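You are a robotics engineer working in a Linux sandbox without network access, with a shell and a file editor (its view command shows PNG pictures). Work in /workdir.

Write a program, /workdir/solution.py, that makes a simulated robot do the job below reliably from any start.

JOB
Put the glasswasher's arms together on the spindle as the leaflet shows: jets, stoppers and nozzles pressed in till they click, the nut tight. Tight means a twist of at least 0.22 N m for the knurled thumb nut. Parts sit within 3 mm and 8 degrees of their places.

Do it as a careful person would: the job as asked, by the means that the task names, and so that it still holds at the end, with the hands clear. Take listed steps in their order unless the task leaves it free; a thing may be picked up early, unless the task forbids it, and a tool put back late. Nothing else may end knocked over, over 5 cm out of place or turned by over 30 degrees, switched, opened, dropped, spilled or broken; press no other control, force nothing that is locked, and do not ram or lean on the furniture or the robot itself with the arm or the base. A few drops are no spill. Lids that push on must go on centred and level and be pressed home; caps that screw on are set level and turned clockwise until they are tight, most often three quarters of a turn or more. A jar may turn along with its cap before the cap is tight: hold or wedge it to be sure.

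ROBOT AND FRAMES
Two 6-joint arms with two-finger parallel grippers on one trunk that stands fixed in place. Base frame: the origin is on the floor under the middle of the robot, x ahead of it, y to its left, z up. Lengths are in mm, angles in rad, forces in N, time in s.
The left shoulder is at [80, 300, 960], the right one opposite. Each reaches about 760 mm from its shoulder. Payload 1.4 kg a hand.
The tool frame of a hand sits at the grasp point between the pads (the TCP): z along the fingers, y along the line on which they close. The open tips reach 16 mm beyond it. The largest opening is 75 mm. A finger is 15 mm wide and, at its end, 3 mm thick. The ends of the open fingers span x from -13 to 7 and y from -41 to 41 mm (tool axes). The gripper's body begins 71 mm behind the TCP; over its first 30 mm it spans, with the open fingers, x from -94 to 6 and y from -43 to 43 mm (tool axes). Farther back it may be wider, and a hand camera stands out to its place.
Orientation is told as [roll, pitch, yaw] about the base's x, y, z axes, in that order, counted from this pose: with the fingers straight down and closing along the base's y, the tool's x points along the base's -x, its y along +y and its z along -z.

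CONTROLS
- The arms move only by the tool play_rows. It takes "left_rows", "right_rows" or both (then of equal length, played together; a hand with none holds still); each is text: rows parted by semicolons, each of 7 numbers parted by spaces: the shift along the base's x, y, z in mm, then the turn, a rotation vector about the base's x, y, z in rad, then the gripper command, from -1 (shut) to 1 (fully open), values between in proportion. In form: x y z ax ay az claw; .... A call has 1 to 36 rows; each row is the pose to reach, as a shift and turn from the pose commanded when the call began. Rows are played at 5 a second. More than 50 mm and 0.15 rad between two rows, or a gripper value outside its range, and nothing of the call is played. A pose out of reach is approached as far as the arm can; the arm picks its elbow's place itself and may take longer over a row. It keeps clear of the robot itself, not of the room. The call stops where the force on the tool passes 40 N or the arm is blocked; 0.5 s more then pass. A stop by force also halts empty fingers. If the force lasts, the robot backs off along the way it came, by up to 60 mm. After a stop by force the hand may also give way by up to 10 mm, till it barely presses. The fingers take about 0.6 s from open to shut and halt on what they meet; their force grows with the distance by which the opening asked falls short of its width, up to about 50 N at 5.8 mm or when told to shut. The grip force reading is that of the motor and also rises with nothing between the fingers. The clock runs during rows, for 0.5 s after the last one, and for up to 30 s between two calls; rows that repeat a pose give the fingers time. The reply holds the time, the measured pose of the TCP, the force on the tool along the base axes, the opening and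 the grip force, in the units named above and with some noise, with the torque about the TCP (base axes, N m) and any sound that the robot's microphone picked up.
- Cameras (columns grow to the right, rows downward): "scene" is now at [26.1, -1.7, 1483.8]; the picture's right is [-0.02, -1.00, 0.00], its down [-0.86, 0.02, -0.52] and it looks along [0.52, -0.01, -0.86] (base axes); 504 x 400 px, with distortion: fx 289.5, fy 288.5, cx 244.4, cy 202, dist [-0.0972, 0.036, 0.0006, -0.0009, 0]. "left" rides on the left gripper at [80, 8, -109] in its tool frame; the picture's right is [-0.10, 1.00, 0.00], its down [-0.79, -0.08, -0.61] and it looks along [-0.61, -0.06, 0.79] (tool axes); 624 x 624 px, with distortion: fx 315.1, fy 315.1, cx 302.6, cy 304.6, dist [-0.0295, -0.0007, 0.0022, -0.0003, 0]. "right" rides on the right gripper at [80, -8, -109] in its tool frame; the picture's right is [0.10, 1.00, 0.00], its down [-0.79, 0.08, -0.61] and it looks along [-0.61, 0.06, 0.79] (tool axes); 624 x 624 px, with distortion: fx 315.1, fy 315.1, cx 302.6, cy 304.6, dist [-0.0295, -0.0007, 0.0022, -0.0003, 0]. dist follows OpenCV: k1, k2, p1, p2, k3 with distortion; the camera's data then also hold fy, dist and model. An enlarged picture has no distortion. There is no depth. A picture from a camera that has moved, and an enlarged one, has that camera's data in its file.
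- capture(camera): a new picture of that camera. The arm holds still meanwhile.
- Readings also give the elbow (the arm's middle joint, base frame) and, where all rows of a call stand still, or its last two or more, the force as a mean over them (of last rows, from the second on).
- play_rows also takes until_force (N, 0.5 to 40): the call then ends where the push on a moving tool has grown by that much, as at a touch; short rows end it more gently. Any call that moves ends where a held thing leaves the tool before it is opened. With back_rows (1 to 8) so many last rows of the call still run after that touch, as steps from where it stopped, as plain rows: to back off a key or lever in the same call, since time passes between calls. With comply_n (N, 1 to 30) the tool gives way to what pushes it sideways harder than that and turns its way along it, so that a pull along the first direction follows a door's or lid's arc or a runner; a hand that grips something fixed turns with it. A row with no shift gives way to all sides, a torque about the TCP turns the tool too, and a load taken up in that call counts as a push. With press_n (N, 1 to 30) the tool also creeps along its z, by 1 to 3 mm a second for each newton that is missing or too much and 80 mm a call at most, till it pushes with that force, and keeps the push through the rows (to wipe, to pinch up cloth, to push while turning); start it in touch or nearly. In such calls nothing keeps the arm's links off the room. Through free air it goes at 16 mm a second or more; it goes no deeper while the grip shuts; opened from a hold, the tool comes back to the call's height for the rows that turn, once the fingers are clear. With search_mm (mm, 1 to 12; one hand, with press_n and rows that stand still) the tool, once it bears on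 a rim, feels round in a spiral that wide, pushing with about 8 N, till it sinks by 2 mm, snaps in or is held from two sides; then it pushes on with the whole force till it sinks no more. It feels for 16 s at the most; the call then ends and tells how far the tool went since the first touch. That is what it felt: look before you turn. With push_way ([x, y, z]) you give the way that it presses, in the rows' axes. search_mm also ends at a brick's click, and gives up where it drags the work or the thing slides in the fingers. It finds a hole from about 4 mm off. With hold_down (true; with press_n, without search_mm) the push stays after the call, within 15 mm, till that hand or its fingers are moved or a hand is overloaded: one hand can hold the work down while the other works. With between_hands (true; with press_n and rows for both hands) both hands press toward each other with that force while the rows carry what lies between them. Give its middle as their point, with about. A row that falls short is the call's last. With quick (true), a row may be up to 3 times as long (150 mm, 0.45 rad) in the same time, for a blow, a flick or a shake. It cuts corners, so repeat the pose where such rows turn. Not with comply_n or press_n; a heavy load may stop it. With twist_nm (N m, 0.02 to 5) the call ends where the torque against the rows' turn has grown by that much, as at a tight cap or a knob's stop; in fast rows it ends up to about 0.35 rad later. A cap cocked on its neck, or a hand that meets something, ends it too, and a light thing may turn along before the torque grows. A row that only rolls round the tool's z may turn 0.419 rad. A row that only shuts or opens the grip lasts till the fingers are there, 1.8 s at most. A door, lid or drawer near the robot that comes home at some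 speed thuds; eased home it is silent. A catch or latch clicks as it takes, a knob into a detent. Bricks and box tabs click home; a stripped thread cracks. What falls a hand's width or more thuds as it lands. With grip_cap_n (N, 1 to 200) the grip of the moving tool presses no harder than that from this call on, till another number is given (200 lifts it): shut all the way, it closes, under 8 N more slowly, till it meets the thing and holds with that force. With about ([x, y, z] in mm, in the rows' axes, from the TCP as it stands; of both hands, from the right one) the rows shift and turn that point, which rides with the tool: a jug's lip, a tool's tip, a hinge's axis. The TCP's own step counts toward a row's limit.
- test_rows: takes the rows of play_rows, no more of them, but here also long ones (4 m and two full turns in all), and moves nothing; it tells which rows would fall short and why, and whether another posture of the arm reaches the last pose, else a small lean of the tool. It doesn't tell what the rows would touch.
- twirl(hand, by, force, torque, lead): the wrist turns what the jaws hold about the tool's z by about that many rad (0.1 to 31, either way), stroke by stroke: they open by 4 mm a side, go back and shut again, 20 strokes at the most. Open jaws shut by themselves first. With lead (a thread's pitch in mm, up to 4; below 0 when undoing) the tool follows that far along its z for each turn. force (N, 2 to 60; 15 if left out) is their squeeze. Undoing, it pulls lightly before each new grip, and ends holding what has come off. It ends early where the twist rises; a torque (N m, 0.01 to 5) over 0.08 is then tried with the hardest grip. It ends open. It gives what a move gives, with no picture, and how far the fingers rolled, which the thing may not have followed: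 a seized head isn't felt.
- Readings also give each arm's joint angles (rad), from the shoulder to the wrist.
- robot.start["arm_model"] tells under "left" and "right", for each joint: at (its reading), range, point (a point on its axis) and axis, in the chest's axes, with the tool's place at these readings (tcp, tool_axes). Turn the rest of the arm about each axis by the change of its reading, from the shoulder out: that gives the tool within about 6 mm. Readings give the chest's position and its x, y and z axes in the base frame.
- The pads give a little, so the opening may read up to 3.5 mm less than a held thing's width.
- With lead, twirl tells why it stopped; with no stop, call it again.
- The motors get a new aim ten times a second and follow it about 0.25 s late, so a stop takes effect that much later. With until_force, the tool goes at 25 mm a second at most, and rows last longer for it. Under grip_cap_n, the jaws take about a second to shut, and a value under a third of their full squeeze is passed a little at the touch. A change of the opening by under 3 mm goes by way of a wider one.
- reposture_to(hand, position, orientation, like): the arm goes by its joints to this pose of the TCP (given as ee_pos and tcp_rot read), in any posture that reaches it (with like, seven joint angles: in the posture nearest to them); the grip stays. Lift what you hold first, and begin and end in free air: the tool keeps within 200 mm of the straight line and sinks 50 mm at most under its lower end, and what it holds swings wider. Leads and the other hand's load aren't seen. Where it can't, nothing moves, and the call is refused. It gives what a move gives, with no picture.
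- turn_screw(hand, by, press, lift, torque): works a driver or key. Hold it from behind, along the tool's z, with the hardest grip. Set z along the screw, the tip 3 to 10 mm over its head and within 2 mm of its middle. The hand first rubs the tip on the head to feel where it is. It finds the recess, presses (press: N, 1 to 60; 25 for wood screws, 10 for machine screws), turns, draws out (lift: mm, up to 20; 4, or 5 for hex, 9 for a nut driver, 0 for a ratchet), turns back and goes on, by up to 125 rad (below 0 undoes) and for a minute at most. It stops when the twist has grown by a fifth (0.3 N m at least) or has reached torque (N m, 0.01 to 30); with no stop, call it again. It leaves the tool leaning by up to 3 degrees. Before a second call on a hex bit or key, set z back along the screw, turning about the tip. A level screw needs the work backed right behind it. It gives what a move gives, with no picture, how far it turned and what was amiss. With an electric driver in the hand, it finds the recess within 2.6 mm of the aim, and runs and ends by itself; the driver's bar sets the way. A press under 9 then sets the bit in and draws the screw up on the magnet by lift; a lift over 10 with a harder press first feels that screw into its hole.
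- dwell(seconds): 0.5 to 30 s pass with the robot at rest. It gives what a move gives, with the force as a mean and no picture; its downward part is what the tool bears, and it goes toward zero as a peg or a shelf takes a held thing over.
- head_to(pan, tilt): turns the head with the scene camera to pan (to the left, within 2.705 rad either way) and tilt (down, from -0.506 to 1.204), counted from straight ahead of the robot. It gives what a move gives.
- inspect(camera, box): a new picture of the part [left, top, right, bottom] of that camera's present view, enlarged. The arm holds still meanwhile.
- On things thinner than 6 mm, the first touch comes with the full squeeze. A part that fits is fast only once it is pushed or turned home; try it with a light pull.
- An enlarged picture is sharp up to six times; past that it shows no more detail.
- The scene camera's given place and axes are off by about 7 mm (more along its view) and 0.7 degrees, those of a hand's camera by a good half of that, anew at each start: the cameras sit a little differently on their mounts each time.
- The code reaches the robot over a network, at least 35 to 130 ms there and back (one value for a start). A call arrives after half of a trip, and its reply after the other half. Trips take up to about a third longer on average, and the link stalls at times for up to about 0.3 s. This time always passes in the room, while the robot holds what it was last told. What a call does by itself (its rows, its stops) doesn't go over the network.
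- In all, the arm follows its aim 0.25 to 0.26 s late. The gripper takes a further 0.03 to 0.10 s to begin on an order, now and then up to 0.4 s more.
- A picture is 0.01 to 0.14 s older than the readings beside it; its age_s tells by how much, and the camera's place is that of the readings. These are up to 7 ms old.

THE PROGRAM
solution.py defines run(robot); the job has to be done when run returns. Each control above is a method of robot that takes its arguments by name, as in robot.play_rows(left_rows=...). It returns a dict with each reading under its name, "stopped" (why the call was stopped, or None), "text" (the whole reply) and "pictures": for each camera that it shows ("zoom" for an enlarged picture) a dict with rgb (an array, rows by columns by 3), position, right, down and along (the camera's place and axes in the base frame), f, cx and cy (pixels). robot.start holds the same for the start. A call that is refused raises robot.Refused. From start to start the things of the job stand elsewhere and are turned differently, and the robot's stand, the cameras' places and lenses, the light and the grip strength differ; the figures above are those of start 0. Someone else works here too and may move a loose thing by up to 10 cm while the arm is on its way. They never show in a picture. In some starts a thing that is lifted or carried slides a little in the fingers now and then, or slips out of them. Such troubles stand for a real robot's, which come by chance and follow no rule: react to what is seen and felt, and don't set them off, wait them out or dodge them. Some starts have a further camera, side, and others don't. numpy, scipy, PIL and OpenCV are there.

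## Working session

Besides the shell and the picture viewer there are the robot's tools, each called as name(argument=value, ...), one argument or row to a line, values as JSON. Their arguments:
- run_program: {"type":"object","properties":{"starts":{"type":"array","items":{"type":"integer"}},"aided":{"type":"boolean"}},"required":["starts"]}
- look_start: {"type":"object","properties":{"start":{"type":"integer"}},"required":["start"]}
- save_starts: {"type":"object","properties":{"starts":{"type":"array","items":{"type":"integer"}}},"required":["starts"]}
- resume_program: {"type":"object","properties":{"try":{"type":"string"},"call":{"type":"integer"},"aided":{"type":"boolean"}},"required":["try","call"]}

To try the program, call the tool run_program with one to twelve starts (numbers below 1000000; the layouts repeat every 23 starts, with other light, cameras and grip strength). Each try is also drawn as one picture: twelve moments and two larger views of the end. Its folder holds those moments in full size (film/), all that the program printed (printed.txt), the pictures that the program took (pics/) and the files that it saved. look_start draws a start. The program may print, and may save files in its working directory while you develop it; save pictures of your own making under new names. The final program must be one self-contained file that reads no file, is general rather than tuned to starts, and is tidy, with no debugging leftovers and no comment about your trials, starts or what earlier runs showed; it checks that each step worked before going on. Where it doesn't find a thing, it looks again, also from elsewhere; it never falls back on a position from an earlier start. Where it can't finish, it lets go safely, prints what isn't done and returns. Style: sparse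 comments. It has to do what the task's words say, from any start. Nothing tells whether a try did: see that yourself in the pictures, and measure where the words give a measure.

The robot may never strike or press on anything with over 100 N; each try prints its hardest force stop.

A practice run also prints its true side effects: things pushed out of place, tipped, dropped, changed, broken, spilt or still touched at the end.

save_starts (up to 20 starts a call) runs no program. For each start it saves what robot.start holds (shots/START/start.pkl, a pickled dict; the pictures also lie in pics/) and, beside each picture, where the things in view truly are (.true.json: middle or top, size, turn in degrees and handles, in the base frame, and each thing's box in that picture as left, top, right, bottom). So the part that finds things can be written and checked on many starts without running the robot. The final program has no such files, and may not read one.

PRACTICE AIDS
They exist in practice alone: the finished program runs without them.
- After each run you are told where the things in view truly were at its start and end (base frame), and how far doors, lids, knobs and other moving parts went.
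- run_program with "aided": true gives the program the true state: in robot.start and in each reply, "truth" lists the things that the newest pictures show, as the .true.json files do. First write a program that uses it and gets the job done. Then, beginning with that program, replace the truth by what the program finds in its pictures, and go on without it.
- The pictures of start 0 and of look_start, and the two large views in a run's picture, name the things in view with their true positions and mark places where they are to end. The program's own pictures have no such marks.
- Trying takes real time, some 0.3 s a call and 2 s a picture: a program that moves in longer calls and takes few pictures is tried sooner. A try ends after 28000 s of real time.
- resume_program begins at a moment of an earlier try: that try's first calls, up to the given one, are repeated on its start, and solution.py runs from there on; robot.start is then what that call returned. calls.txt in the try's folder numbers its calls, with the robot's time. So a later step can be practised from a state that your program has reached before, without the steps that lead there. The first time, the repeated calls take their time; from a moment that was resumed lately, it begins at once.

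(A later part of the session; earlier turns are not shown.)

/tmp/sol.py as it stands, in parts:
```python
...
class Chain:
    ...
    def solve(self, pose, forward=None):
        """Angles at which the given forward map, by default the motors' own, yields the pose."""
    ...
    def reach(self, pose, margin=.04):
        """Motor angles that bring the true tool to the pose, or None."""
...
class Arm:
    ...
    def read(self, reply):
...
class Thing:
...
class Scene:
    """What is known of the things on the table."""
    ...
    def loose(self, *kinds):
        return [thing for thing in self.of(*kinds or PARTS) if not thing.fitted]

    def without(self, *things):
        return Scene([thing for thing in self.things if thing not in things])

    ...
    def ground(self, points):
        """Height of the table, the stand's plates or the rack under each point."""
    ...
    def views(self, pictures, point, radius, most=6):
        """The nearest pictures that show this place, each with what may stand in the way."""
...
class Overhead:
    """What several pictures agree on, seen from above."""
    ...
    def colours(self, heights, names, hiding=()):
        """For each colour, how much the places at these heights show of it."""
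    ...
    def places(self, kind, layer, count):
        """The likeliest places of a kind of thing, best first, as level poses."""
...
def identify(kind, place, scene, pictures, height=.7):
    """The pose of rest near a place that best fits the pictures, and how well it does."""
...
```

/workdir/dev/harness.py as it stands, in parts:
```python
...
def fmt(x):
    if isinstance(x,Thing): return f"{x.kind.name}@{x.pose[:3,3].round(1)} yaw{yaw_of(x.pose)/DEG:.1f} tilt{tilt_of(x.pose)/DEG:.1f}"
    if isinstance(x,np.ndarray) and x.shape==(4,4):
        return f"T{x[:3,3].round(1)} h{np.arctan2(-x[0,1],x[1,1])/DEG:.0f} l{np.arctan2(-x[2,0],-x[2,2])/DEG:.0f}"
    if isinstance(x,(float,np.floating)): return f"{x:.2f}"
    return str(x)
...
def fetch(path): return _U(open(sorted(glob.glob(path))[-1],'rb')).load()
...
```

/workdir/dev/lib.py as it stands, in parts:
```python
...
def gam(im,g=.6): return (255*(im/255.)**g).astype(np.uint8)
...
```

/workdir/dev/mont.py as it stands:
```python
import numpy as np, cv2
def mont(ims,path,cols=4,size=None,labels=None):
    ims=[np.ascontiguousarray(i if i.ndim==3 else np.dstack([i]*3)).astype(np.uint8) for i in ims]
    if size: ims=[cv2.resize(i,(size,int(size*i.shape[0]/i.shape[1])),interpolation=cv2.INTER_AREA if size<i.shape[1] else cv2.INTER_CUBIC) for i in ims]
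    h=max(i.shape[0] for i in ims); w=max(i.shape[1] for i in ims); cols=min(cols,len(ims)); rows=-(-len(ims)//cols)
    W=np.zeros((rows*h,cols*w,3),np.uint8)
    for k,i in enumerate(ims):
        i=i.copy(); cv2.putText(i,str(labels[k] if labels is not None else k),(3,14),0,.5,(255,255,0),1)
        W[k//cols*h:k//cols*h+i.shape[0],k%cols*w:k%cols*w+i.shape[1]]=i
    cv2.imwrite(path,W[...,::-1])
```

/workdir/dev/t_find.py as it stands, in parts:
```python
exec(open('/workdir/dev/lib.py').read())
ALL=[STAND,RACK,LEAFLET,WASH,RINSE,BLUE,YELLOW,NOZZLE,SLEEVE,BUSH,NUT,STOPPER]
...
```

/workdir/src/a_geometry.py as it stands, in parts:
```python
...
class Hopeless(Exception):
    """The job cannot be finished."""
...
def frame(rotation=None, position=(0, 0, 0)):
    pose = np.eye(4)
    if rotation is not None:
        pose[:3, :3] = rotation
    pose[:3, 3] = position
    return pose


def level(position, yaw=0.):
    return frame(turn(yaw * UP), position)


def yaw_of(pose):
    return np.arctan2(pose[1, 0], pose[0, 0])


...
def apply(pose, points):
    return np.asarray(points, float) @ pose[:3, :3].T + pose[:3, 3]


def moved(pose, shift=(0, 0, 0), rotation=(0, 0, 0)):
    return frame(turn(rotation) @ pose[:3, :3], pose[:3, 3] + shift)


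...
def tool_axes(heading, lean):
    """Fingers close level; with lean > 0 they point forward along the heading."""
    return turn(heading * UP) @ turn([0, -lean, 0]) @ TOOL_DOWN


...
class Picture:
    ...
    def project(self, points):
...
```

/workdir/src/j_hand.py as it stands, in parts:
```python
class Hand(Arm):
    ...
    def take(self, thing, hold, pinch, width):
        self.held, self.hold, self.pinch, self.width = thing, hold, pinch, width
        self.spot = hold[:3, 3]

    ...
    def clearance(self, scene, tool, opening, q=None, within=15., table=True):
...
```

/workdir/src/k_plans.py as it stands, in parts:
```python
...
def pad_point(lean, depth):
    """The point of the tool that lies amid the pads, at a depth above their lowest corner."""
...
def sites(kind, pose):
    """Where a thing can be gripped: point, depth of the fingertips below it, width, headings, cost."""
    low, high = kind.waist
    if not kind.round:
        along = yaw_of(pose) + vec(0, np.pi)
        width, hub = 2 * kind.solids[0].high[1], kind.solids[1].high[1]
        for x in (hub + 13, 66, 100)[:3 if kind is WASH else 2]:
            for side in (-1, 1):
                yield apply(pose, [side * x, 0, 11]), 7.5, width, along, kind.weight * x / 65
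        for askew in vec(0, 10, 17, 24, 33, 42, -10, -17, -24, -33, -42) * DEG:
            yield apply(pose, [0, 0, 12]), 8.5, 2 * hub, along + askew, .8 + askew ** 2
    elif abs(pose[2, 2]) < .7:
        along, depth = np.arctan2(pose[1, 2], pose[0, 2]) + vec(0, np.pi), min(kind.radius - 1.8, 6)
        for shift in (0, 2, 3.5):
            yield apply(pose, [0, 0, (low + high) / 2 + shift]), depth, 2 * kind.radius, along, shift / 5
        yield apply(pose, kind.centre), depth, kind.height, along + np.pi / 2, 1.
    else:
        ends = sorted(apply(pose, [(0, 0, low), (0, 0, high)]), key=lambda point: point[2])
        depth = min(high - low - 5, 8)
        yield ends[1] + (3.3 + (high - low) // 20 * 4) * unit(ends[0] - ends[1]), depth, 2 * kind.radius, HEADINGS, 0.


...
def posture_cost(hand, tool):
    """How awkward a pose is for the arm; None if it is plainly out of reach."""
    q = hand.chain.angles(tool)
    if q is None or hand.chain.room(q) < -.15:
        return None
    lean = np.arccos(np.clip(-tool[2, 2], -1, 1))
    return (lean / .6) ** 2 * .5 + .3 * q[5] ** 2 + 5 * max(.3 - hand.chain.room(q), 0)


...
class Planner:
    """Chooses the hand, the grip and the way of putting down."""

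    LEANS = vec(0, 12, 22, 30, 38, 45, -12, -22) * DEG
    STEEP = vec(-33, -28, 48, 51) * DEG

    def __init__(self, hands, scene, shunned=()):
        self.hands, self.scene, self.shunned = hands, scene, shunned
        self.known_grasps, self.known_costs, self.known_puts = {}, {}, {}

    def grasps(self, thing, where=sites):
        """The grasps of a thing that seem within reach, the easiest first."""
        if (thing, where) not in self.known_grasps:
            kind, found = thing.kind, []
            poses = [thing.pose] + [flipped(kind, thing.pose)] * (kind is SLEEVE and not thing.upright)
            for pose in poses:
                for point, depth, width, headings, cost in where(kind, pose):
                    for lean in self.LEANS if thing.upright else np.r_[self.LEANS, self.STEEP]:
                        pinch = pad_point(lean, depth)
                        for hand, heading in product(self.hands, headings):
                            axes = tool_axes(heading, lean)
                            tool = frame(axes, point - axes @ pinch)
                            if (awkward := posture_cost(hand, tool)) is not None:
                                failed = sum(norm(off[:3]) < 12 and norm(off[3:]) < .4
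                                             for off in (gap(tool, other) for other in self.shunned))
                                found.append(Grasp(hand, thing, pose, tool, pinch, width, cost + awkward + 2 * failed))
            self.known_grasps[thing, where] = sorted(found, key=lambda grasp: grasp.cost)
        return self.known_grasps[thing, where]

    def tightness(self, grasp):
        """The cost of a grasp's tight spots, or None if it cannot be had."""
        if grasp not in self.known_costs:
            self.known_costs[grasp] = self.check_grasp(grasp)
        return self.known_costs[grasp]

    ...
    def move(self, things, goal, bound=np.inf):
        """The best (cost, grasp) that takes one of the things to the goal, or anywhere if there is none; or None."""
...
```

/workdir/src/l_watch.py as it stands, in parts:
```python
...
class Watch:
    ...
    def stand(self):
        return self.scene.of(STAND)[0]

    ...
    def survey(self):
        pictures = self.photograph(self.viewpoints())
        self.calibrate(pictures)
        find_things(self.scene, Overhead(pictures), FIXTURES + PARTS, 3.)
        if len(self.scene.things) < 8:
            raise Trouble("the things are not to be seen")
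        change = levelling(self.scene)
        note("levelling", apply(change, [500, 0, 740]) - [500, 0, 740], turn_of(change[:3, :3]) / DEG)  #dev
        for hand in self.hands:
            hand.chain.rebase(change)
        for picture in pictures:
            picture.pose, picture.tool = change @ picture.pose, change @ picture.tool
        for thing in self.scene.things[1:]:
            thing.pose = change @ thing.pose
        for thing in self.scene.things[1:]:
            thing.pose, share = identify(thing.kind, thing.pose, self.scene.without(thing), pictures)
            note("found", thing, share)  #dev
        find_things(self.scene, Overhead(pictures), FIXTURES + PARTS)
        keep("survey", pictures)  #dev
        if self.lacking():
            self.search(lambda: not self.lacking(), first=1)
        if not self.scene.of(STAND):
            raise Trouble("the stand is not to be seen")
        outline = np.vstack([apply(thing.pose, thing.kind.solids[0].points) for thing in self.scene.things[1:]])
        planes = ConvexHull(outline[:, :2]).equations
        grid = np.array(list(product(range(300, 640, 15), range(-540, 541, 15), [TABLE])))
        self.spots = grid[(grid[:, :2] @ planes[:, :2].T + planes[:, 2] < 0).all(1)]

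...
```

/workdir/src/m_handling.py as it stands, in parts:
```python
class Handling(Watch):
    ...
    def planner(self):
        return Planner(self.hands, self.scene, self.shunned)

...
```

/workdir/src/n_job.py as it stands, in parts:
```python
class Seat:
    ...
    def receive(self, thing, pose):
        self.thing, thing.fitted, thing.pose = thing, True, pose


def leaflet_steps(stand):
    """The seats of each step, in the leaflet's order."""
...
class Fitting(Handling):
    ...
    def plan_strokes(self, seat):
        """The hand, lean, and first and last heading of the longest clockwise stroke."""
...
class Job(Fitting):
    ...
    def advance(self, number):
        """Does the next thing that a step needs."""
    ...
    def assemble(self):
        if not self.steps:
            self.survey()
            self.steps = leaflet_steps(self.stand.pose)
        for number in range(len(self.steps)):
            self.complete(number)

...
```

run_program(
  starts=[0,3,4,5,6,7],
)

```text
start 0: the program ran to its end; ended at 97 s after 54 calls; force stops 0; side effects: none; picture: runs/033_start0/film.png
truly, at the start (base frame, mm): plastic wash arm middle [500.0, 148.0, 753.0], turned 8.0 degrees; spacer sleeve middle [442.0, 440.0, 755.0], turned -74.0 degrees; steel rinse arm middle [630.0, 358.0, 751.0], turned 77.0 degrees; bearing bush middle [511.0, 372.0, 746.0], turned -94.0 degrees; bearing bush middle [513.0, 267.0, 746.0], turned 79.0 degrees; knurled thumb nut middle [637.0, -158.0, 749.0], turned -1.0 degrees; yellow wash jet middle [621.0, -502.0, 751.0], turned -176.0 degrees; blue wash jet middle [364.0, -14.0, 751.0], turned -28.0 degrees; blue wash jet middle [359.0, -335.0, 751.0], turned 13.0 degrees; blue wash jet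 middle [500.0, -256.0, 751.0], turned -88.0 degrees; blue wash jet middle [386.0, -474.0, 751.0], turned 69.0 degrees; yellow wash jet middle [639.0, -398.0, 751.0], turned -26.0 degrees; end stopper middle [456.0, -219.0, 749.0], turned 151.0 degrees; end stopper middle [482.0, -534.0, 749.0], turned 93.0 degrees; red rinse nozzle middle [381.0, -75.0, 751.0], turned -131.0 degrees; red rinse nozzle middle [340.0, -251.0, 751.0], turned -149.0 degrees
truly, at the end (base frame, mm): plastic wash arm middle [500.0, 148.0, 753.0], turned 8.0 degrees; spacer sleeve middle [442.0, 440.0, 755.0], turned -74.0 degrees; steel rinse arm middle [630.0, 358.0, 751.0], turned 77.0 degrees; bearing bush middle [511.0, 372.0, 746.0], turned -94.0 degrees; bearing bush middle [513.0, 267.0, 746.0], turned 79.0 degrees; knurled thumb nut middle [637.0, -158.0, 749.0], turned -1.0 degrees; yellow wash jet middle [621.0, -502.0, 751.0], turned -176.0 degrees; blue wash jet middle [364.0, -14.0, 751.0], turned -28.0 degrees; blue wash jet middle [359.0, -335.0, 751.0], turned 13.0 degrees; blue wash jet middle [500.0, -256.0, 751.0], turned -88.0 degrees; blue wash jet middle [386.0, -474.0, 751.0], turned 69.0 degrees; yellow wash jet middle [639.0, -398.0, 751.0], turned -26.0 degrees; end stopper middle [456.0, -219.0, 749.0], turned 151.0 degrees; end stopper middle [482.0, -534.0, 749.0], turned 93.0 degrees; red rinse nozzle middle [381.0, -75.0, 751.0], turned -131.0 degrees; red rinse nozzle middle [340.0, -251.0, 751.0], turned -149.0 degrees

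start 3: the program ran to its end; ended at 100 s after 54 calls; force stops 0; side effects: none; picture: runs/033_start3/film.png
truly, at the start (base frame, mm): plastic wash arm middle [555.0, 251.0, 753.0], turned 1.0 degrees; spacer sleeve middle [414.0, 367.0, 755.0], turned -168.0 degrees; steel rinse arm middle [587.0, 337.0, 751.0], turned 6.0 degrees; bearing bush middle [494.0, 176.0, 746.0], turned 94.0 degrees; bearing bush middle [608.0, 417.0, 746.0], turned -32.0 degrees; knurled thumb nut middle [427.0, 133.0, 749.0], turned 167.0 degrees; yellow wash jet middle [375.0, -77.0, 751.0], turned 88.0 degrees; blue wash jet middle [587.0, -84.0, 756.0], turned 103.0 degrees; blue wash jet middle [405.0, -11.0, 751.0], turned -65.0 degrees; blue wash jet middle [669.0, -376.0, 751.0], turned 100.0 degrees; blue wash jet middle [578.0, -450.0, 751.0], turned 176.0 degrees; yellow wash jet middle [421.0, -307.0, 751.0], turned -162.0 degrees; end stopper middle [464.0, -234.0, 749.0], turned -154.0 degrees; end stopper middle [509.0, -475.0, 749.0], turned -137.0 degrees; red rinse nozzle middle [439.0, -437.0, 751.0], turned -74.0 degrees; red rinse nozzle middle [486.0, -42.0, 751.0], turned 30.0 degrees
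truly, at the end (base frame, mm): plastic wash arm middle [555.0, 251.0, 753.0], turned 1.0 degrees; spacer sleeve middle [414.0, 367.0, 755.0], turned -168.0 degrees; steel rinse arm middle [587.0, 337.0, 751.0], turned 6.0 degrees; bearing bush middle [494.0, 176.0, 746.0], turned 94.0 degrees; bearing bush middle [608.0, 417.0, 746.0], turned -32.0 degrees; knurled thumb nut middle [427.0, 133.0, 749.0], turned 167.0 degrees; yellow wash jet middle [375.0, -77.0, 751.0], turned 88.0 degrees; blue wash jet middle [587.0, -84.0, 756.0], turned 103.0 degrees; blue wash jet middle [405.0, -11.0, 751.0], turned -65.0 degrees; blue wash jet middle [669.0, -376.0, 751.0], turned 100.0 degrees; blue wash jet middle [578.0, -450.0, 751.0], turned 176.0 degrees; yellow wash jet middle [421.0, -307.0, 751.0], turned -162.0 degrees; end stopper middle [464.0, -234.0, 749.0], turned -154.0 degrees; end stopper middle [509.0, -475.0, 749.0], turned -137.0 degrees; red rinse nozzle middle [439.0, -437.0, 751.0], turned -74.0 degrees; red rinse nozzle middle [486.0, -42.0, 751.0], turned 30.0 degrees

start 4: the program ran to its end; ended at 95 s after 54 calls; force stops 0; side effects: none; picture: runs/033_start4/film.png
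truly, at the start (base frame, mm): plastic wash arm middle [557.0, 188.0, 753.0], turned -2.0 degrees; spacer sleeve middle [350.0, -22.0, 755.0], turned 22.0 degrees; steel rinse arm middle [708.0, 376.0, 751.0], turned -107.0 degrees; bearing bush middle [363.0, 86.0, 746.0], turned 94.0 degrees; bearing bush middle [537.0, 417.0, 746.0], turned 139.0 degrees; knurled thumb nut middle [384.0, -280.0, 749.0], turned 133.0 degrees; yellow wash jet middle [462.0, -197.0, 751.0], turned 27.0 degrees; blue wash jet middle [348.0, -229.0, 751.0], turned 142.0 degrees; blue wash jet middle [529.0, -169.0, 756.0], turned 175.0 degrees; blue wash jet middle [476.0, -528.0, 751.0], turned -59.0 degrees; yellow wash jet middle [633.0, -241.0, 751.0], turned 104.0 degrees; end stopper middle [516.0, -502.0, 749.0], turned 176.0 degrees; end stopper middle [612.0, -509.0, 749.0], turned -166.0 degrees; red rinse nozzle middle [413.0, -65.0, 751.0], turned -133.0 degrees; red rinse nozzle middle [673.0, -406.0, 751.0], turned -169.0 degrees; red rinse nozzle middle [362.0, -193.0, 751.0], turned 154.0 degrees
truly, at the end (base frame, mm): plastic wash arm middle [557.0, 188.0, 753.0], turned -2.0 degrees; spacer sleeve middle [350.0, -22.0, 755.0], turned 22.0 degrees; steel rinse arm middle [708.0, 376.0, 751.0], turned -107.0 degrees; bearing bush middle [363.0, 86.0, 746.0], turned 94.0 degrees; bearing bush middle [537.0, 417.0, 746.0], turned 139.0 degrees; knurled thumb nut middle [384.0, -280.0, 749.0], turned 133.0 degrees; yellow wash jet middle [462.0, -197.0, 751.0], turned 27.0 degrees; blue wash jet middle [611.0, 2.0, 751.0], turned -28.0 degrees; blue wash jet middle [348.0, -229.0, 751.0], turned 142.0 degrees; blue wash jet middle [529.0, -169.0, 756.0], turned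 175.0 degrees; blue wash jet middle [476.0, -528.0, 751.0], turned -59.0 degrees; end stopper middle [516.0, -502.0, 749.0], turned 176.0 degrees; end stopper middle [612.0, -509.0, 749.0], turned -166.0 degrees; red rinse nozzle middle [413.0, -65.0, 751.0], turned -133.0 degrees; red rinse nozzle middle [673.0, -406.0, 751.0], turned -169.0 degrees; red rinse nozzle middle [362.0, -193.0, 751.0], turned 154.0 degrees

start 5: the program ran to its end; ended at 95 s after 54 calls; force stops 0; side effects: none; picture: runs/033_start5/film.png
truly, at the start (base frame, mm): plastic wash arm middle [589.0, 39.0, 753.0], turned -166.0 degrees; spacer sleeve middle [642.0, 196.0, 755.0], turned 6.0 degrees; steel rinse arm middle [441.0, 142.0, 751.0], turned 179.0 degrees; bearing bush middle [377.0, 229.0, 746.0], turned -87.0 degrees; bearing bush middle [412.0, 289.0, 746.0], turned 91.0 degrees; knurled thumb nut middle [644.0, -308.0, 749.0], turned 69.0 degrees; yellow wash jet middle [600.0, -525.0, 751.0], turned -90.0 degrees; blue wash jet middle [369.0, -144.0, 751.0], turned -50.0 degrees; blue wash jet middle [479.0, -241.0, 753.0], turned 135.0 degrees; blue wash jet middle [541.0, -672.0, 751.0], turned -51.0 degrees; blue wash jet middle [603.0, -576.0, 751.0], turned -6.0 degrees; yellow wash jet middle [282.0, -316.0, 751.0], turned 115.0 degrees; end stopper middle [553.0, -282.0, 749.0], turned 163.0 degrees; end stopper middle [431.0, -279.0, 749.0], turned -60.0 degrees; red rinse nozzle middle [599.0, -441.0, 751.0], turned -180.0 degrees; red rinse nozzle middle [420.0, -675.0, 751.0], turned -124.0 degrees
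truly, at the end (base frame, mm): plastic wash arm middle [589.0, 39.0, 753.0], turned -166.0 degrees; spacer sleeve middle [642.0, 196.0, 755.0], turned 6.0 degrees; steel rinse arm middle [441.0, 142.0, 751.0], turned 179.0 degrees; bearing bush middle [377.0, 229.0, 746.0], turned -87.0 degrees; bearing bush middle [412.0, 289.0, 746.0], turned 91.0 degrees; knurled thumb nut middle [644.0, -308.0, 749.0], turned 69.0 degrees; yellow wash jet middle [600.0, -525.0, 751.0], turned -90.0 degrees; blue wash jet middle [369.0, -144.0, 751.0], turned -50.0 degrees; blue wash jet middle [479.0, -241.0, 753.0], turned 135.0 degrees; blue wash jet middle [541.0, -672.0, 751.0], turned -51.0 degrees; blue wash jet middle [603.0, -576.0, 751.0], turned -6.0 degrees; yellow wash jet middle [282.0, -316.0, 751.0], turned 115.0 degrees; end stopper middle [553.0, -282.0, 749.0], turned 163.0 degrees; end stopper middle [431.0, -279.0, 749.0], turned -60.0 degrees; red rinse nozzle middle [599.0, -441.0, 751.0], turned -180.0 degrees; red rinse nozzle middle [420.0, -675.0, 751.0], turned -124.0 degrees

start 6: the program ran to its end; ended at 96 s after 54 calls; force stops 0; side effects: none; picture: runs/033_start6/film.png
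truly, at the start (base frame, mm): plastic wash arm middle [599.0, 205.0, 753.0], turned 6.0 degrees; spacer sleeve middle [591.0, 341.0, 755.0], turned 5.0 degrees; steel rinse arm middle [627.0, 284.0, 751.0], turned 3.0 degrees; bearing bush middle [455.0, 323.0, 746.0], turned -4.0 degrees; bearing bush middle [368.0, 421.0, 746.0], turned -156.0 degrees; knurled thumb nut middle [419.0, 76.0, 749.0], turned -110.0 degrees; yellow wash jet middle [501.0, -508.0, 751.0], turned -62.0 degrees; blue wash jet middle [442.0, -505.0, 751.0], turned -45.0 degrees; blue wash jet middle [469.0, -67.0, 756.0], turned -179.0 degrees; blue wash jet middle [375.0, -377.0, 751.0], turned -31.0 degrees; blue wash jet middle [416.0, -426.0, 751.0], turned 127.0 degrees; yellow wash jet middle [484.0, -122.0, 751.0], turned -64.0 degrees; end stopper middle [335.0, -170.0, 749.0], turned -16.0 degrees; end stopper middle [454.0, -184.0, 749.0], turned -159.0 degrees; red rinse nozzle middle [368.0, -442.0, 751.0], turned -40.0 degrees; red rinse nozzle middle [529.0, -91.0, 756.0], turned 88.0 degrees
truly, at the end (base frame, mm): plastic wash arm middle [599.0, 205.0, 753.0], turned 6.0 degrees; spacer sleeve middle [591.0, 341.0, 755.0], turned 5.0 degrees; steel rinse arm middle [627.0, 284.0, 751.0], turned 3.0 degrees; bearing bush middle [455.0, 323.0, 746.0], turned -4.0 degrees; bearing bush middle [368.0, 421.0, 746.0], turned -156.0 degrees; knurled thumb nut middle [419.0, 76.0, 749.0], turned -110.0 degrees; yellow wash jet middle [501.0, -508.0, 751.0], turned -62.0 degrees; blue wash jet middle [442.0, -505.0, 751.0], turned -45.0 degrees; blue wash jet middle [469.0, -67.0, 756.0], turned -179.0 degrees; blue wash jet middle [375.0, -377.0, 751.0], turned -31.0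 degrees; blue wash jet middle [416.0, -426.0, 751.0], turned 127.0 degrees; yellow wash jet middle [484.0, -122.0, 751.0], turned -64.0 degrees; end stopper middle [335.0, -170.0, 749.0], turned -16.0 degrees; end stopper middle [454.0, -184.0, 749.0], turned -159.0 degrees; red rinse nozzle middle [368.0, -442.0, 751.0], turned -40.0 degrees; red rinse nozzle middle [529.0, -91.0, 756.0], turned 88.0 degrees

start 7: the program ran to its end; ended at 100 s after 54 calls; force stops 0; side effects: none; picture: runs/033_start7/film.png
truly, at the start (base frame, mm): plastic wash arm middle [525.0, 235.0, 753.0], turned 0.0 degrees; spacer sleeve middle [411.0, 160.0, 755.0], turned 46.0 degrees; steel rinse arm middle [482.0, 312.0, 751.0], turned 175.0 degrees; bearing bush middle [373.0, 92.0, 746.0], turned -35.0 degrees; bearing bush middle [741.0, 385.0, 746.0], turned 8.0 degrees; knurled thumb nut middle [443.0, -75.0, 749.0], turned -59.0 degrees; yellow wash jet middle [526.0, -464.0, 751.0], turned 50.0 degrees; blue wash jet middle [345.0, -140.0, 751.0], turned 117.0 degrees; blue wash jet middle [595.0, -167.0, 751.0], turned 99.0 degrees; blue wash jet middle [650.0, -345.0, 751.0], turned 73.0 degrees; blue wash jet middle [421.0, -19.0, 751.0], turned 156.0 degrees; yellow wash jet middle [603.0, -303.0, 751.0], turned 135.0 degrees; end stopper middle [423.0, -448.0, 749.0], turned -121.0 degrees; end stopper middle [549.0, -162.0, 749.0], turned 12.0 degrees; red rinse nozzle middle [458.0, -122.0, 751.0], turned 91.0 degrees; red rinse nozzle middle [376.0, -216.0, 751.0], turned -158.0 degrees
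truly, at the end (base frame, mm): plastic wash arm middle [525.0, 235.0, 753.0], turned 0.0 degrees; spacer sleeve middle [411.0, 160.0, 755.0], turned 46.0 degrees; steel rinse arm middle [482.0, 312.0, 751.0], turned 175.0 degrees; bearing bush middle [373.0, 92.0, 746.0], turned -35.0 degrees; bearing bush middle [741.0, 385.0, 746.0], turned 8.0 degrees; knurled thumb nut middle [443.0, -75.0, 749.0], turned -59.0 degrees; yellow wash jet middle [526.0, -464.0, 751.0], turned 50.0 degrees; blue wash jet middle [345.0, -140.0, 751.0], turned 117.0 degrees; blue wash jet middle [595.0, -167.0, 751.0], turned 99.0 degrees; blue wash jet middle [650.0, -345.0, 751.0], turned 73.0 degrees; blue wash jet middle [421.0, -19.0, 751.0], turned 156.0 degrees; end stopper middle [423.0, -448.0, 749.0], turned -121.0 degrees; end stopper middle [549.0, -162.0, 749.0], turned 12.0 degrees; red rinse nozzle middle [458.0, -122.0, 751.0], turned 91.0 degrees; red rinse nozzle middle [376.0, -216.0, 751.0], turned -158.0 degrees; red rinse nozzle middle [429.0, -172.0, 751.0], turned 126.0 degrees
```

```bash
cd /workdir; for s in 0 3 4 5 6 7; do echo "-- $s"; grep -c found runs/033_start$s/log.txt; grep -v found runs/033_start$s/log.txt | cut -c1-170; done
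cat > dev/t_plan.py <<'EOF'
# offline: plan the whole job on a surveyed scene with ideal moves
exec(open('/workdir/dev/lib.py').read())
def sim(path):
    job=fetch(path); t0=time.time(); out=[]; job.shunned=[]
    state={}
    def pick(g):
        h=g.hand; job.active=h; g.thing.pose=g.pose; h.take(g.thing,g.hold,g.pinch,g.width); state['g']=g; return h
    def tag(h,goal):
        g=state['g']; c,tool,drop=job.planner().put(h,h.held,h.hold,h.width,goal)
        l=np.arctan2(-g.tool[2,0],-g.tool[2,2])/DEG
        return f"{h.held.kind.name.split()[0]}:{h.side[0]}{l:.0f}"+(f"d{drop:.0f}" if drop else "")+(f"({g.cost+c:.1f})" if g.cost+c>3 else ""),tool@h.hold
    def set_down(h,goal):
        s,pose=tag(h,goal); out.append('RELAY-'+s+('' if goal.poses[0][2,2]>.7 else 'lying')); t=h.held; h.held=None; t.pose=goal.poses[0] if t.kind.round else pose
    def fit(h,seat,*a):
        s,pose=tag(h,seat.goal); out.append(s); t=h.held; h.held=None; seat.receive(t,seat.pose); seat.done=True
        if seat.kind is NUT:
            hh,l,a,b=job.plan_strokes(seat); out.append(f"[{hh.side[0]}{l/DEG:.0f} span{(a-b)/DEG:.0f}]")
    def tow(g,ch): out.append('TOW'); g.thing.pose=ch[-1]@g.thing.pose
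    def search(*a,**k): raise Hopeless('search')
    job.pick=pick; job.set_down=set_down; job.press_home=job.start_nut=job.thread_on=fit; job.enter=lambda *a:(None,); job.tow=tow; job.search=search
    slow=0
    try:
        for n,step in enumerate(job.steps):
            for k in range(20):
                if all(s.done for s in step): break
                t=time.time(); job.advance(n); slow=max(slow,time.time()-t)
            else: raise Hopeless('loop')
    except (Hopeless,Trouble) as e: out.append('FAIL '+repr(e)+' '.join(map(fmt,e.args)))
    print(path.split('/')[-3],f"stand{job.stand.pose[:2,3].round()} {time.time()-t0:.0f}s max{slow:.0f}s",' '.join(out),flush=True)
note=lambda *a:None
for d in sys.argv[1:]: sim(d+'/keep/*step.pkl' if not d.endswith('pkl') else d)
EOF
(python dev/t_plan.py runs/033_start{0,3,4} > /tmp/a.txt 2>&1 &  python dev/t_plan.py runs/033_start{5,6,7} > /tmp/b.txt 2>&1; wait); cat /tmp/a.txt /tmp/b.txt
```

```text
-- 0
21
[54 c17] fingers right 13 0.93 [-0.56 -0.12 -0.77 -0.    0.    0.  ]
[54 c17] fingers left 13 0.90 [-1.43 -1.12 -1.12 -0.    0.    0.  ]
[54 c58] levelling [ 0.   -0.   -1.18] [-0.02 -0.11  0.  ]
-- 3
21
[54 c17] fingers right 13 0.92 [-1.49 -0.28 -1.79 -0.    0.    0.  ]
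[54 c17] fingers left 13 0.92 [-1.53 -0.12 -2.41 -0.    0.    0.  ]
[54 c60] levelling [ 0.01 -0.   -1.45] [-0.02 -0.21  0.  ]
-- 4
21
[54 c15] fingers right 13 0.90 [-1.98  1.   -3.34  0.    0.   -0.  ]
[54 c16] fingers left 13 0.90 [-0.73  1.11 -2.9   0.    0.   -0.  ]
[54 c73] levelling [ 0.01  0.   -5.58] [ 0.02 -0.14  0.  ]
-- 5
21
[54 c15] fingers right 13 0.82 [ 0.12  1.27 -1.78  0.    0.   -0.  ]
[54 c16] fingers left 13 0.92 [ 0.77 -0.24 -2.14  0.    0.    0.  ]
[54 c68] levelling [-0.02  0.01 -3.95] [0.15 0.29 0.  ]
-- 6
21
[54 c16] fingers right 13 0.87 [-1.22  0.98 -2.06  0.    0.   -0.  ]
[54 c17] fingers left 13 0.94 [-0.43  1.21 -0.66  0.    0.   -0.  ]
[54 c64] levelling [-0.01  0.   -2.48] [0.08 0.19 0.  ]
-- 7
21
[54 c16] fingers right 13 0.85 [-1.73 -0.05 -2.46  0.    0.   -0.  ]
[54 c16] fingers left 13 0.95 [-1.42  1.57 -0.79 -0.    0.    0.  ]
[54 c62] levelling [ 0.    0.   -0.84] [ 0.2  -0.08  0.  ]
033_start0 stand[544. -45.] 22s max4s bush:l38d19 wash:r38 blue:r22 blue:r30 blue:r12 blue:r30 yellow:r30 yellow:r38 stopper:r12 stopper:r38 sleeve:l38 rinse:l38 bush:l38 nut:r30 [r42 span135] nozzle:r12 nozzle:r38 nozzle:r12 nozzle:r45
033_start3 stand[588.   4.] 100s max5s bush:l45d19 RELAY-blue:r22 FAIL Missing(<__main__.Thing object at 0x7f97f54d3b60>)wash arm@[546.4 254.7 740. ] yaw1.0 tilt0.1
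033_start4 stand[539. -48.] 33s max8s bush:r30d28 RELAY-blue:l38 RELAY-blue:r-0 wash:l45(3.3) blue:r12 blue:l22 blue:r12 blue:l22 yellow:r12 yellow:r30 stopper:r12 stopper:r38 sleeve:r22 FAIL Missing(<__main__.Thing object at 0x7f97f5578ad0>)rinse arm@[702.3 378.3 739.3] yaw72.7 tilt0.2
033_start5 stand[ 492. -201.] 48s max15s bush:r38d19 RELAY-blue:r51 wash:r30 blue:r-0 blue:r-0 blue:r30 blue:r30 yellow:r-0 yellow:r30 stopper:r12 stopper:r12 RELAY-sleeve:l30 sleeve:r-0 rinse:r30 RELAY-bush:l-12 bush:r-0 nut:r30 [r0 span170] nozzle:r12 nozzle:r22 nozzle:r22 nozzle:r45
033_start6 stand[542. -55.] 38s max12s bush:l38d19 RELAY-blue:r-12 RELAY-nozzle:r-0 wash:l45(3.3) blue:r12 blue:l30 blue:r12 blue:r30 yellow:r12 yellow:r30 stopper:r12 stopper:l22 sleeve:l38 rinse:l38 bush:l38 nut:r22 [r42 span140] nozzle:r12 nozzle:r38 nozzle:r12 nozzle:r45
033_start7 stand[548.  -8.] 30s max11s bush:r30d28 RELAY-stopper:r-0 wash:l45 blue:r22 blue:r30 blue:r22 blue:l30 yellow:r12 yellow:r38 stopper:r12 stopper:r45 sleeve:l30 rinse:l30 FAIL Missing(<__main__.Thing object at 0x7f01ce17d4e0>)bush@[747.2 375.8 739.9] yaw0.0 tilt0.2
```

```bash
cd /workdir; ls shots | tr '\n' ' '; cat > /tmp/far.py <<'EOF'
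import json,glob,numpy as np
for s in range(20):
    T={}
    for f in glob.glob(f'/workdir/shots/{s}/pics/*.true.json'):
        d=json.load(open(f)); d=d if isinstance(d,list) else d.get('things',d)
        for t in d: T[t['name'],tuple(np.round(t.get('centre',t.get('middle',t.get('top')))))]=t
    out=[]
    for (n,c),t in T.items():
        r=min(np.hypot(c[0]-60,c[1]-y) for y in (300,-300))
        if r>620 or 'stand' in n: out.append(f"{n.split()[-2][:5]} {n.split()[-1]}({c[0]:.0f},{c[1]:.0f}) r{r:.0f}"+(f" y{t.get('yaw',t.get('turn',0)):.0f}" if 'arm' in n or 'stand' in n else ''))
    print(s,len(T),'; '.join(out))
EOF
python /tmp/far.py
cat > /tmp/reach.py <<'EOF'
exec(open('/workdir/dev/lib.py').read())
job=fetch('runs/033_start7/keep/*step.pkl'); h=job.hands[1]
print(h.chain.limits, h.chain.points)
for lean in (30,38,45,48,51,54,57,60):
    ax=tool_axes(0,lean*DEG); p=pad_point(lean*DEG,5.8); res=[]
    for lim in (.49,.35,.25):
        best=0
        for r in range(550,800,2):
            tool=frame(ax,vec(60+r,300,748.1)-ax@p); q=h.chain.solve(tool,h.chain.true_tool)
            if q is not None and q[2]>lim: best=r; qq=q
        res.append(best)
    print(lean,res,qq,h.clearance(Scene([]),tool,46))
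EOF
python /tmp/reach.py
```

```text
0 1 10 11 12 13 14 15 16 17 18 19 2 3 4 5 6 7 8 9 0 16 
1 16 
2 16 space sleeve(682,84) r658
3 16 
4 16 rinse arm(708,376) r652 y-107; rinse nozzle(673,-406) r622
5 16 
6 16 
7 16 beari bush(741,385) r686
8 16 rinse arm(670,464) r632 y-123
9 16 wash jet(644,-518) r623
10 16 
11 16 
12 16 
13 16 wash jet(665,-79) r644
14 16 space sleeve(703,340) r644; rinse nozzle(669,-154) r626
15 16 thumb nut(657,-40) r651
16 16 wash jet(620,-571) r622
17 16 
18 16 rinse arm(717,218) r662 y177; wash jet(688,-429) r641
19 16 space sleeve(697,389) r643
[[-2.58  3.02]
 [-1.54  2.06]
 [ 0.03  3.05]
 [-1.54  1.54]
 [ 0.03  3.11]
 [-2.06  2.06]] [[  59.9   300.1   919.2 ]
 [  79.85  300.08  960.1 ]
 [  79.95  300.08 1224.07]
 [ 324.95  300.07 1284.13]
 [ 364.36  300.1  1210.1 ]
 [ 324.91  300.12 1174.83]]
30 [618, 620, 622] [ 0.    1.47  0.34  0.83  1.61 -0.01] 1.9535898384862094
38 [650, 652, 654] [ 0.    1.49  0.35  0.66  1.61 -0.01] 1.9847956985573774
45 [676, 678, 680] [ 0.    1.52  0.35  0.51  1.61 -0.01] 2.0171572875254924
48 [686, 690, 690] [ 0.    1.53  0.37  0.43  1.62 -0.01] 2.0323477574564777
51 [696, 700, 700] [ 0.    1.55  0.35  0.37  1.62 -0.01] 2.048271843580096
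54 [704, 708, 708] [ 0.    1.54  0.41  0.27  1.62 -0.01] -0.5239733614870374
57 [714, 716, 718] [ 0.    1.61  0.31  0.25  1.62 -0.01] -9.321276539435075
60 [720, 724, 724] [ 0.01  1.58  0.41  0.12  1.62 -0.01] -18.09769032813699
```

```bash
cd /workdir; cat > /tmp/d3.py <<'EOF'
exec(open('/workdir/dev/lib.py').read())
job=fetch('runs/033_start3/keep/*step.pkl')
for t in job.scene.things: print(fmt(t))
b=job.scene.of(BUSH)[0]; job.steps[0][0].receive(b,job.steps[0][0].pose)
seat=job.steps[1][0]; wash=job.scene.of(WASH)[0]
scene=Scene([t for t in job.scene.things if t.fitted or t.kind in FIXTURES+[PLATFORM,WASH]])
others=scene.without(wash)
for hand in job.hands:
  for x,ask in [(0,a) for a in (0,10,17,24,33,42,-10,-17,-24,-33,-42)]+[(35,0),(-35,0),(66,0),(-66,0),(100,0),(-100,0)]:
    row=[]
    for lean in (22,30,38,45,51):
      best='-'
      for flip in (0,180):
        pose=seat.pose; ax=tool_axes(yaw_of(pose)+(ask+flip)*DEG,lean*DEG); tool=frame(ax,apply(pose,[x,0,12])-ax@pad_point(lean*DEG,8.5))
        w=(44 if x==0 else 34)+7
        r=[]
        for hgt in (seat.goal.rise,60,30,15,0):
            p=moved(tool,hgt*UP); q=hand.chain.reach(p)
            r.append('x' if q is None else f"{hand.clearance(others,p,w,q):.0f}")
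        if r.count('x')<5: best=','.join(r)
      row.append(best)
    if any(r!='-' for r in row): print(hand.side,x,ask,row)
EOF
python /tmp/d3.py
```

```text
platform@[0. 0. 0.] yaw0.0 tilt0.0
stand@[588.2   4.2 740.7] yaw0.3 tilt0.6
rack@[ 548.3 -284.7  739.8] yaw-3.2 tilt0.1
leaflet@[788.3  73.9 740.2] yaw8.5 tilt30.0
wash arm@[546.4 254.7 740. ] yaw1.0 tilt0.1
rinse arm@[578.5 340.8 739.3] yaw6.4 tilt0.3
blue jet@[580.6 -79.9 744.9] yaw-0.0 tilt0.0
blue jet@[ 572.7 -446.   740.3] yaw0.0 tilt0.0
blue jet@[ 663.8 -371.5  740. ] yaw0.0 tilt0.0
blue jet@[397.9  -7.9 740.2] yaw0.0 tilt0.0
yellow jet@[ 415.4 -303.7  740.3] yaw-0.0 tilt0.0
yellow jet@[368.2 -74.2 740.3] yaw0.0 tilt0.0
nozzle@[508.5 -95.4 740.2] yaw0.0 tilt0.0
nozzle@[ 434.2 -433.4  739.8] yaw0.0 tilt0.0
nozzle@[479.2 -38.5 740.1] yaw0.0 tilt0.0
nozzle@[ 697.5 -351.3  740. ] yaw-0.0 tilt0.0
sleeve@[405.8 370.2 739.6] yaw0.0 tilt0.3
bush@[598.4 421.4 740.1] yaw-0.0 tilt0.1
bush@[485.9 179.2 739.9] yaw-0.0 tilt0.1
nut@[419.2 136.  740.5] yaw-0.0 tilt0.1
stopper@[ 504.4 -471.4  739.5] yaw-0.0 tilt0.0
stopper@[ 458.3 -230.8  739.7] yaw0.0 tilt0.0
right 0 -10 ['-', '-', '-', 'x,15,15,14,4', '15,15,15,14,1']
right 0 -17 ['-', '-', 'x,x,15,10,-2', '15,15,15,14,5', '15,15,15,14,1']
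right 0 -24 ['-', '-', 'x,15,15,10,-1', '15,15,15,14,5', '15,15,15,15,9']
right 0 -33 ['-', '-', '15,15,15,10,-1', '15,15,15,10,5', '15,15,12,9,7']
right 0 -42 ['-', 'x,x,x,4,-0', '15,15,15,11,-1', '15,15,15,7,0', '15,15,12,1,-2']
right -35 0 ['-', '-', '-', '-', 'x,x,15,15,15']
right -66 0 ['-', '-', '-', 'x,x,x,x,15', 'x,x,15,15,15']
right -100 0 ['-', '-', '-', 'x,x,15,15,14', 'x,15,15,15,13']
left 0 10 ['-', '-', '-', 'x,15,15,14,5', '15,15,15,14,1']
left 0 17 ['-', '-', 'x,x,15,10,-1', '15,15,15,14,5', '15,15,15,14,1']
left 0 24 ['-', '-', 'x,15,15,10,-1', '15,15,15,14,5', '15,15,15,15,9']
left 0 33 ['-', '-', '15,15,15,11,-1', '15,15,15,10,5', '15,15,12,9,7']
left 0 42 ['-', 'x,x,x,4,0', '15,15,15,11,-1', '15,15,15,7,0', '15,15,12,1,-2']
left 35 0 ['-', '-', '-', '-', 'x,x,x,15,15']
left 66 0 ['-', '-', '-', '-', 'x,x,15,15,15']
left 100 0 ['-', '-', '-', 'x,x,x,15,14', 'x,x,15,15,13']
```

```bash
cd /workdir; python - <<'EOF'
def sub(f,a,b,c=1):
    s=open(f).read(); assert a in s,(f,a); open(f,'w').write(s.replace(a,b,c))
sub('src/k_plans.py','''    LEANS = vec(0, 12, 22, 30, 38, 45, -12, -22) * DEG
    STEEP = vec(-33, -28, 48, 51) * DEG
''','''    LEANS = vec(0, 12, 22, 30, 38, 45, 49, 52, -12, -22) * DEG
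    BACKWARD = vec(-33, -28) * DEG
''')
sub('src/k_plans.py','self.STEEP','self.BACKWARD')
sub('src/k_plans.py','''    return (lean / .6) ** 2 * .5 + .3''','''    return (lean / .6) ** 2 * .5 + 5 * max(lean - .8, 0) + .3''')
sub('src/k_plans.py','vec(0, 10, 17, 24, 33, 42, -10, -17, -24, -33, -42) * DEG','np.unique(np.outer((-1, 1), (0, 7, 12, 17, 24, 33, 42))) * DEG')
sub('src/l_watch.py','''        for thing in self.scene.things[1:]:
            thing.pose = change @ thing.pose
''','''        for thing in self.scene.things[1:]:
            thing.pose = change @ thing.pose
            if thing.kind in (STAND, RACK, WASH, RINSE):
                thing.pose = level(np.r_[thing.pose[:2, 3], TABLE], yaw_of(thing.pose))
''')
sub('src/n_job.py','''            self.steps = leaflet_steps(self.stand.pose)''','''            stand = self.stand
            stand.pose = level(np.r_[apply(stand.pose, 40 * UP)[:2], TABLE], yaw_of(stand.pose))
            self.steps = leaflet_steps(stand.pose)''')
EOF
cat > /tmp/d4.py <<'EOF'
exec(open('/workdir/dev/lib.py').read())
job=fetch('runs/033_start4/keep/*step.pkl')
for st in job.steps[:5]:
    for seat in st: seat.receive(job.scene.loose(seat.kind)[0],seat.pose)
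for t in job.scene.things:
    if not t.fitted: print(fmt(t))
r=job.scene.of(RINSE)[0]; P=job.planner(); seat=job.steps[5][0]
print(P.move([r],seat.goal)); m=P.move([r],None); print(m and fmt(m[1].tool))
gs=P.grasps(r,towing_sites); print(len(gs))
for g in gs[:12]: print(g.hand.side,fmt(g.tool),g.cost,P.tightness(g),g.hand.chain.reach(g.tool) is not None,g.hand.clearance(Scene([r]),g.tool,g.width+14))
t=time.time(); print(P.tow(r,seat.goal),time.time()-t)
EOF
python /tmp/d4.py; (python dev/t_plan.py runs/033_start{3,4} > /tmp/a.txt 2>&1 &  python dev/t_plan.py runs/033_start7 > /tmp/b.txt 2>&1; wait); cat /tmp/a.txt /tmp/b.txt
```

```text
platform@[0. 0. 0.] yaw0.0 tilt0.0
stand@[538.7 -48.  740.1] yaw-0.0 tilt0.1
rack@[ 527.2 -368.6  739.9] yaw-2.3 tilt0.0
leaflet@[ 770.  -105.9  740. ] yaw1.3 tilt29.9
rinse arm@[702.3 378.3 739.3] yaw72.7 tilt0.2
nozzle@[ 666.4 -403.9  740. ] yaw0.0 tilt0.0
nozzle@[ 560.7 -532.8  746.7] yaw106.7 tilt89.6
nozzle@[406.5 -62.8 740.1] yaw0.0 tilt0.0
nozzle@[ 355.6 -190.8  740.1] yaw0.0 tilt0.0
bush@[356.2  88.7 740. ] yaw0.0 tilt0.0
nut@[ 871.9 -304.8  757.7] yaw48.7 tilt90.0
(np.float64(4.65582873988314), <__main__.Grasp object at 0x7f4a278f28b0>)
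T[697.7 373.2 757.4] h49 l52
75
left T[678.3 320.6 772.2] h-0 l38 1.2161901989671615 None True 0.13487711337563724
left T[678.5 319.  772.2] h15 l38 1.2286203589567328 None True 0.45456224173624976
left T[678.5 322.1 772.2] h-15 l38 1.2372402209881896 None True 0.14914409689629338
left T[679.1 317.6 772.2] h30 l38 1.3689873193710573 None True 2.8873672086114346
left T[677.2 320.6 771.5] h-0 l45 1.4619644886768994 None True 0.16484560603032605
left T[677.4 318.7 771.5] h15 l45 1.4728030032714943 None True 0.8824729133290379
left T[677.4 322.4 771.5] h-15 l45 1.4803924668783908 None True 0.17851157642655835
left T[678.1 317.  771.5] h30 l45 1.5163900369120669 None True 3.2287395082997654
left T[678.1 324.1 771.5] h-30 l45 1.5339870124807615 None True 0.19481328435335854
left T[679.3 315.6 771.5] h45 l45 1.6571378469092695 None True 5.405158584505672
left T[679.1 323.5 772.2] h-30 l38 1.7469033466235557 None False 0.1658427932708264
left T[661.8 267.6 772.4] h-0 l38 1.7716074994990092 None True 0.13487711337563724
None 0.3833901882171631
033_start3 stand[588.   4.] 217s max6s bush:l45d19 RELAY-blue:r22 FAIL Missing(<__main__.Thing object at 0x7ff4569ce190>)wash arm@[546.4 254.7 740. ] yaw1.0 tilt0.1
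033_start4 stand[539. -48.] 37s max10s bush:r30d28 RELAY-blue:l38 RELAY-blue:r-0 wash:l45(3.3) blue:r12 blue:l22 blue:r12 blue:l22 yellow:r12 yellow:r30 stopper:r12 stopper:r38 sleeve:r22 rinse:l52(4.7) bush:l38 FAIL Missing(<__main__.Thing object at 0x7ff456a60210>)nut@[ 871.9 -304.8  757.7] yaw48.7 tilt90.0
033_start7 stand[548.  -8.] 39s max12s bush:r30d28 RELAY-stopper:r-0 wash:l45 blue:r22 blue:r30 blue:r22 blue:l30 yellow:r12 yellow:r38 stopper:r12 stopper:r45 sleeve:l30 rinse:l30 bush:l52(3.7) nut:r30 [r42 span115] nozzle:r22 nozzle:r38 nozzle:r12 nozzle:r49
```

```bash
cd /workdir; grep found runs/033_start4/log.txt | cut -c16-110; cat > /tmp/d5.py <<'EOF'
exec(open('/workdir/dev/lib.py').read())
P=fetch('runs/033_start4/keep/*survey.pkl'); job=fetch('runs/033_start4/keep/*step.pkl')
ims=[]
for place in (vec(377,-278,750),vec(560,-533,747),vec(872,-305,757)):
    for p,_ in Scene([]).views(P,place,20,5):
        u=p.project(place); im=cv2.getRectSubPix(gam(p.rgb,.7),(110,110),tuple(map(float,u))); ims.append(flip(cv2.resize(im,(330,330),interpolation=cv2.INTER_CUBIC)))
    while len(ims)%5: ims.append(np.zeros((330,330,3),np.uint8))
mont(ims,'/tmp/m.png',cols=5,size=300,labels=['']*len(ims))
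sc=job.scene.without(*job.scene.of(NUT)); o=Overhead(P)
hid=[(t.kind.solids,t.pose) for t in sc.things]
layer=o.colours(sc.ground(o.grid)+17,['grey'],hid)['grey']
for pl,score in o.places(NUT,layer,8):
    pose,share=identify(NUT,pl,sc,P); print(pl[:3,3],score,fmt(Thing(NUT,pose)),share)
EOF
python /tmp/d5.py
```

```text
stand@[538.7 -48.  740.1] yaw-0.0 tilt0.1 0.72
rack@[ 527.2 -368.6  739.9] yaw-2.3 tilt0.0 0.86
leaflet@[ 770.  -105.9  740. ] yaw1.3 tilt29.9 0.62
wash arm@[550.  190.1 740.2] yaw-1.7 tilt0.2 0.82
rinse arm@[702.3 378.3 739.3] yaw72.7 tilt0.2 0.63
blue jet@[ 469.  -525.7  740.3] yaw0.0 tilt0.1 0.79
blue jet@[ 341.5 -227.   740.1] yaw-0.0 tilt0.0 0.79
blue jet@[604.3   4.  740.6] yaw0.0 tilt0.0 0.78
blue jet@[ 522.5 -167.1  745.1] yaw0.0 tilt0.0 0.70
yellow jet@[ 455.3 -194.8  740.7] yaw0.0 tilt0.0 0.86
yellow jet@[ 626.3 -238.9  740.5] yaw0.0 tilt0.0 0.81
nozzle@[ 666.4 -403.9  740. ] yaw0.0 tilt0.0 0.85
nozzle@[ 560.7 -532.8  746.7] yaw106.7 tilt89.6 0.76
nozzle@[406.5 -62.8 740.1] yaw0.0 tilt0.0 0.77
nozzle@[ 355.6 -190.8  740.1] yaw0.0 tilt0.0 0.75
sleeve@[344.1 -20.1 739.9] yaw0.0 tilt0.1 0.86
bush@[530.2 418.7 740.1] yaw0.0 tilt0.0 0.90
bush@[356.2  88.7 740. ] yaw0.0 tilt0.0 0.80
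nut@[ 871.9 -304.8  757.7] yaw48.7 tilt90.0 0.37
stopper@[ 605.  -507.   739.5] yaw-0.0 tilt0.0 0.79
stopper@[ 509.3 -499.6  739.3] yaw-0.0 tilt0.0 0.75
[ 377.5 -277.5  740. ] 0.6517045 nut@[ 377.4 -278.2  740.7] yaw0.0 tilt0.0 0.7561780704786825
[ 880.  -302.5  740. ] 0.58084136 nut@[ 871.3 -304.7  757.7] yaw60.7 tilt90.0 0.37845151962392404
[ 510. -105.  740.] 0.4911516 nut@[ 520.2 -105.   763.5] yaw-3.6 tilt94.5 0.3527821323398724
[882.5  47.5 740. ] 0.48908505 nut@[881.9  46.2 740.1] yaw0.0 tilt0.0 0.4566806667954219
[ 880.  -762.5  740. ] 0.4790352 nut@[ 881.3 -762.   740.1] yaw-0.0 tilt0.0 0.26526630689868663
[880. 680. 740.] 0.47761822 nut@[872.6 684.9 757.8] yaw-34.6 tilt89.9 0.25674198091505307
[ 287.5 -765.   740. ] 0.3657041 nut@[ 293.  -759.3  757.8] yaw-149.6 tilt89.7 0.22643559377064923
[ 255.  -762.5  740. ] 0.35791808 nut@[ 247.1 -766.7  757.9] yaw-160.6 tilt90.5 0.3167470342421403
```

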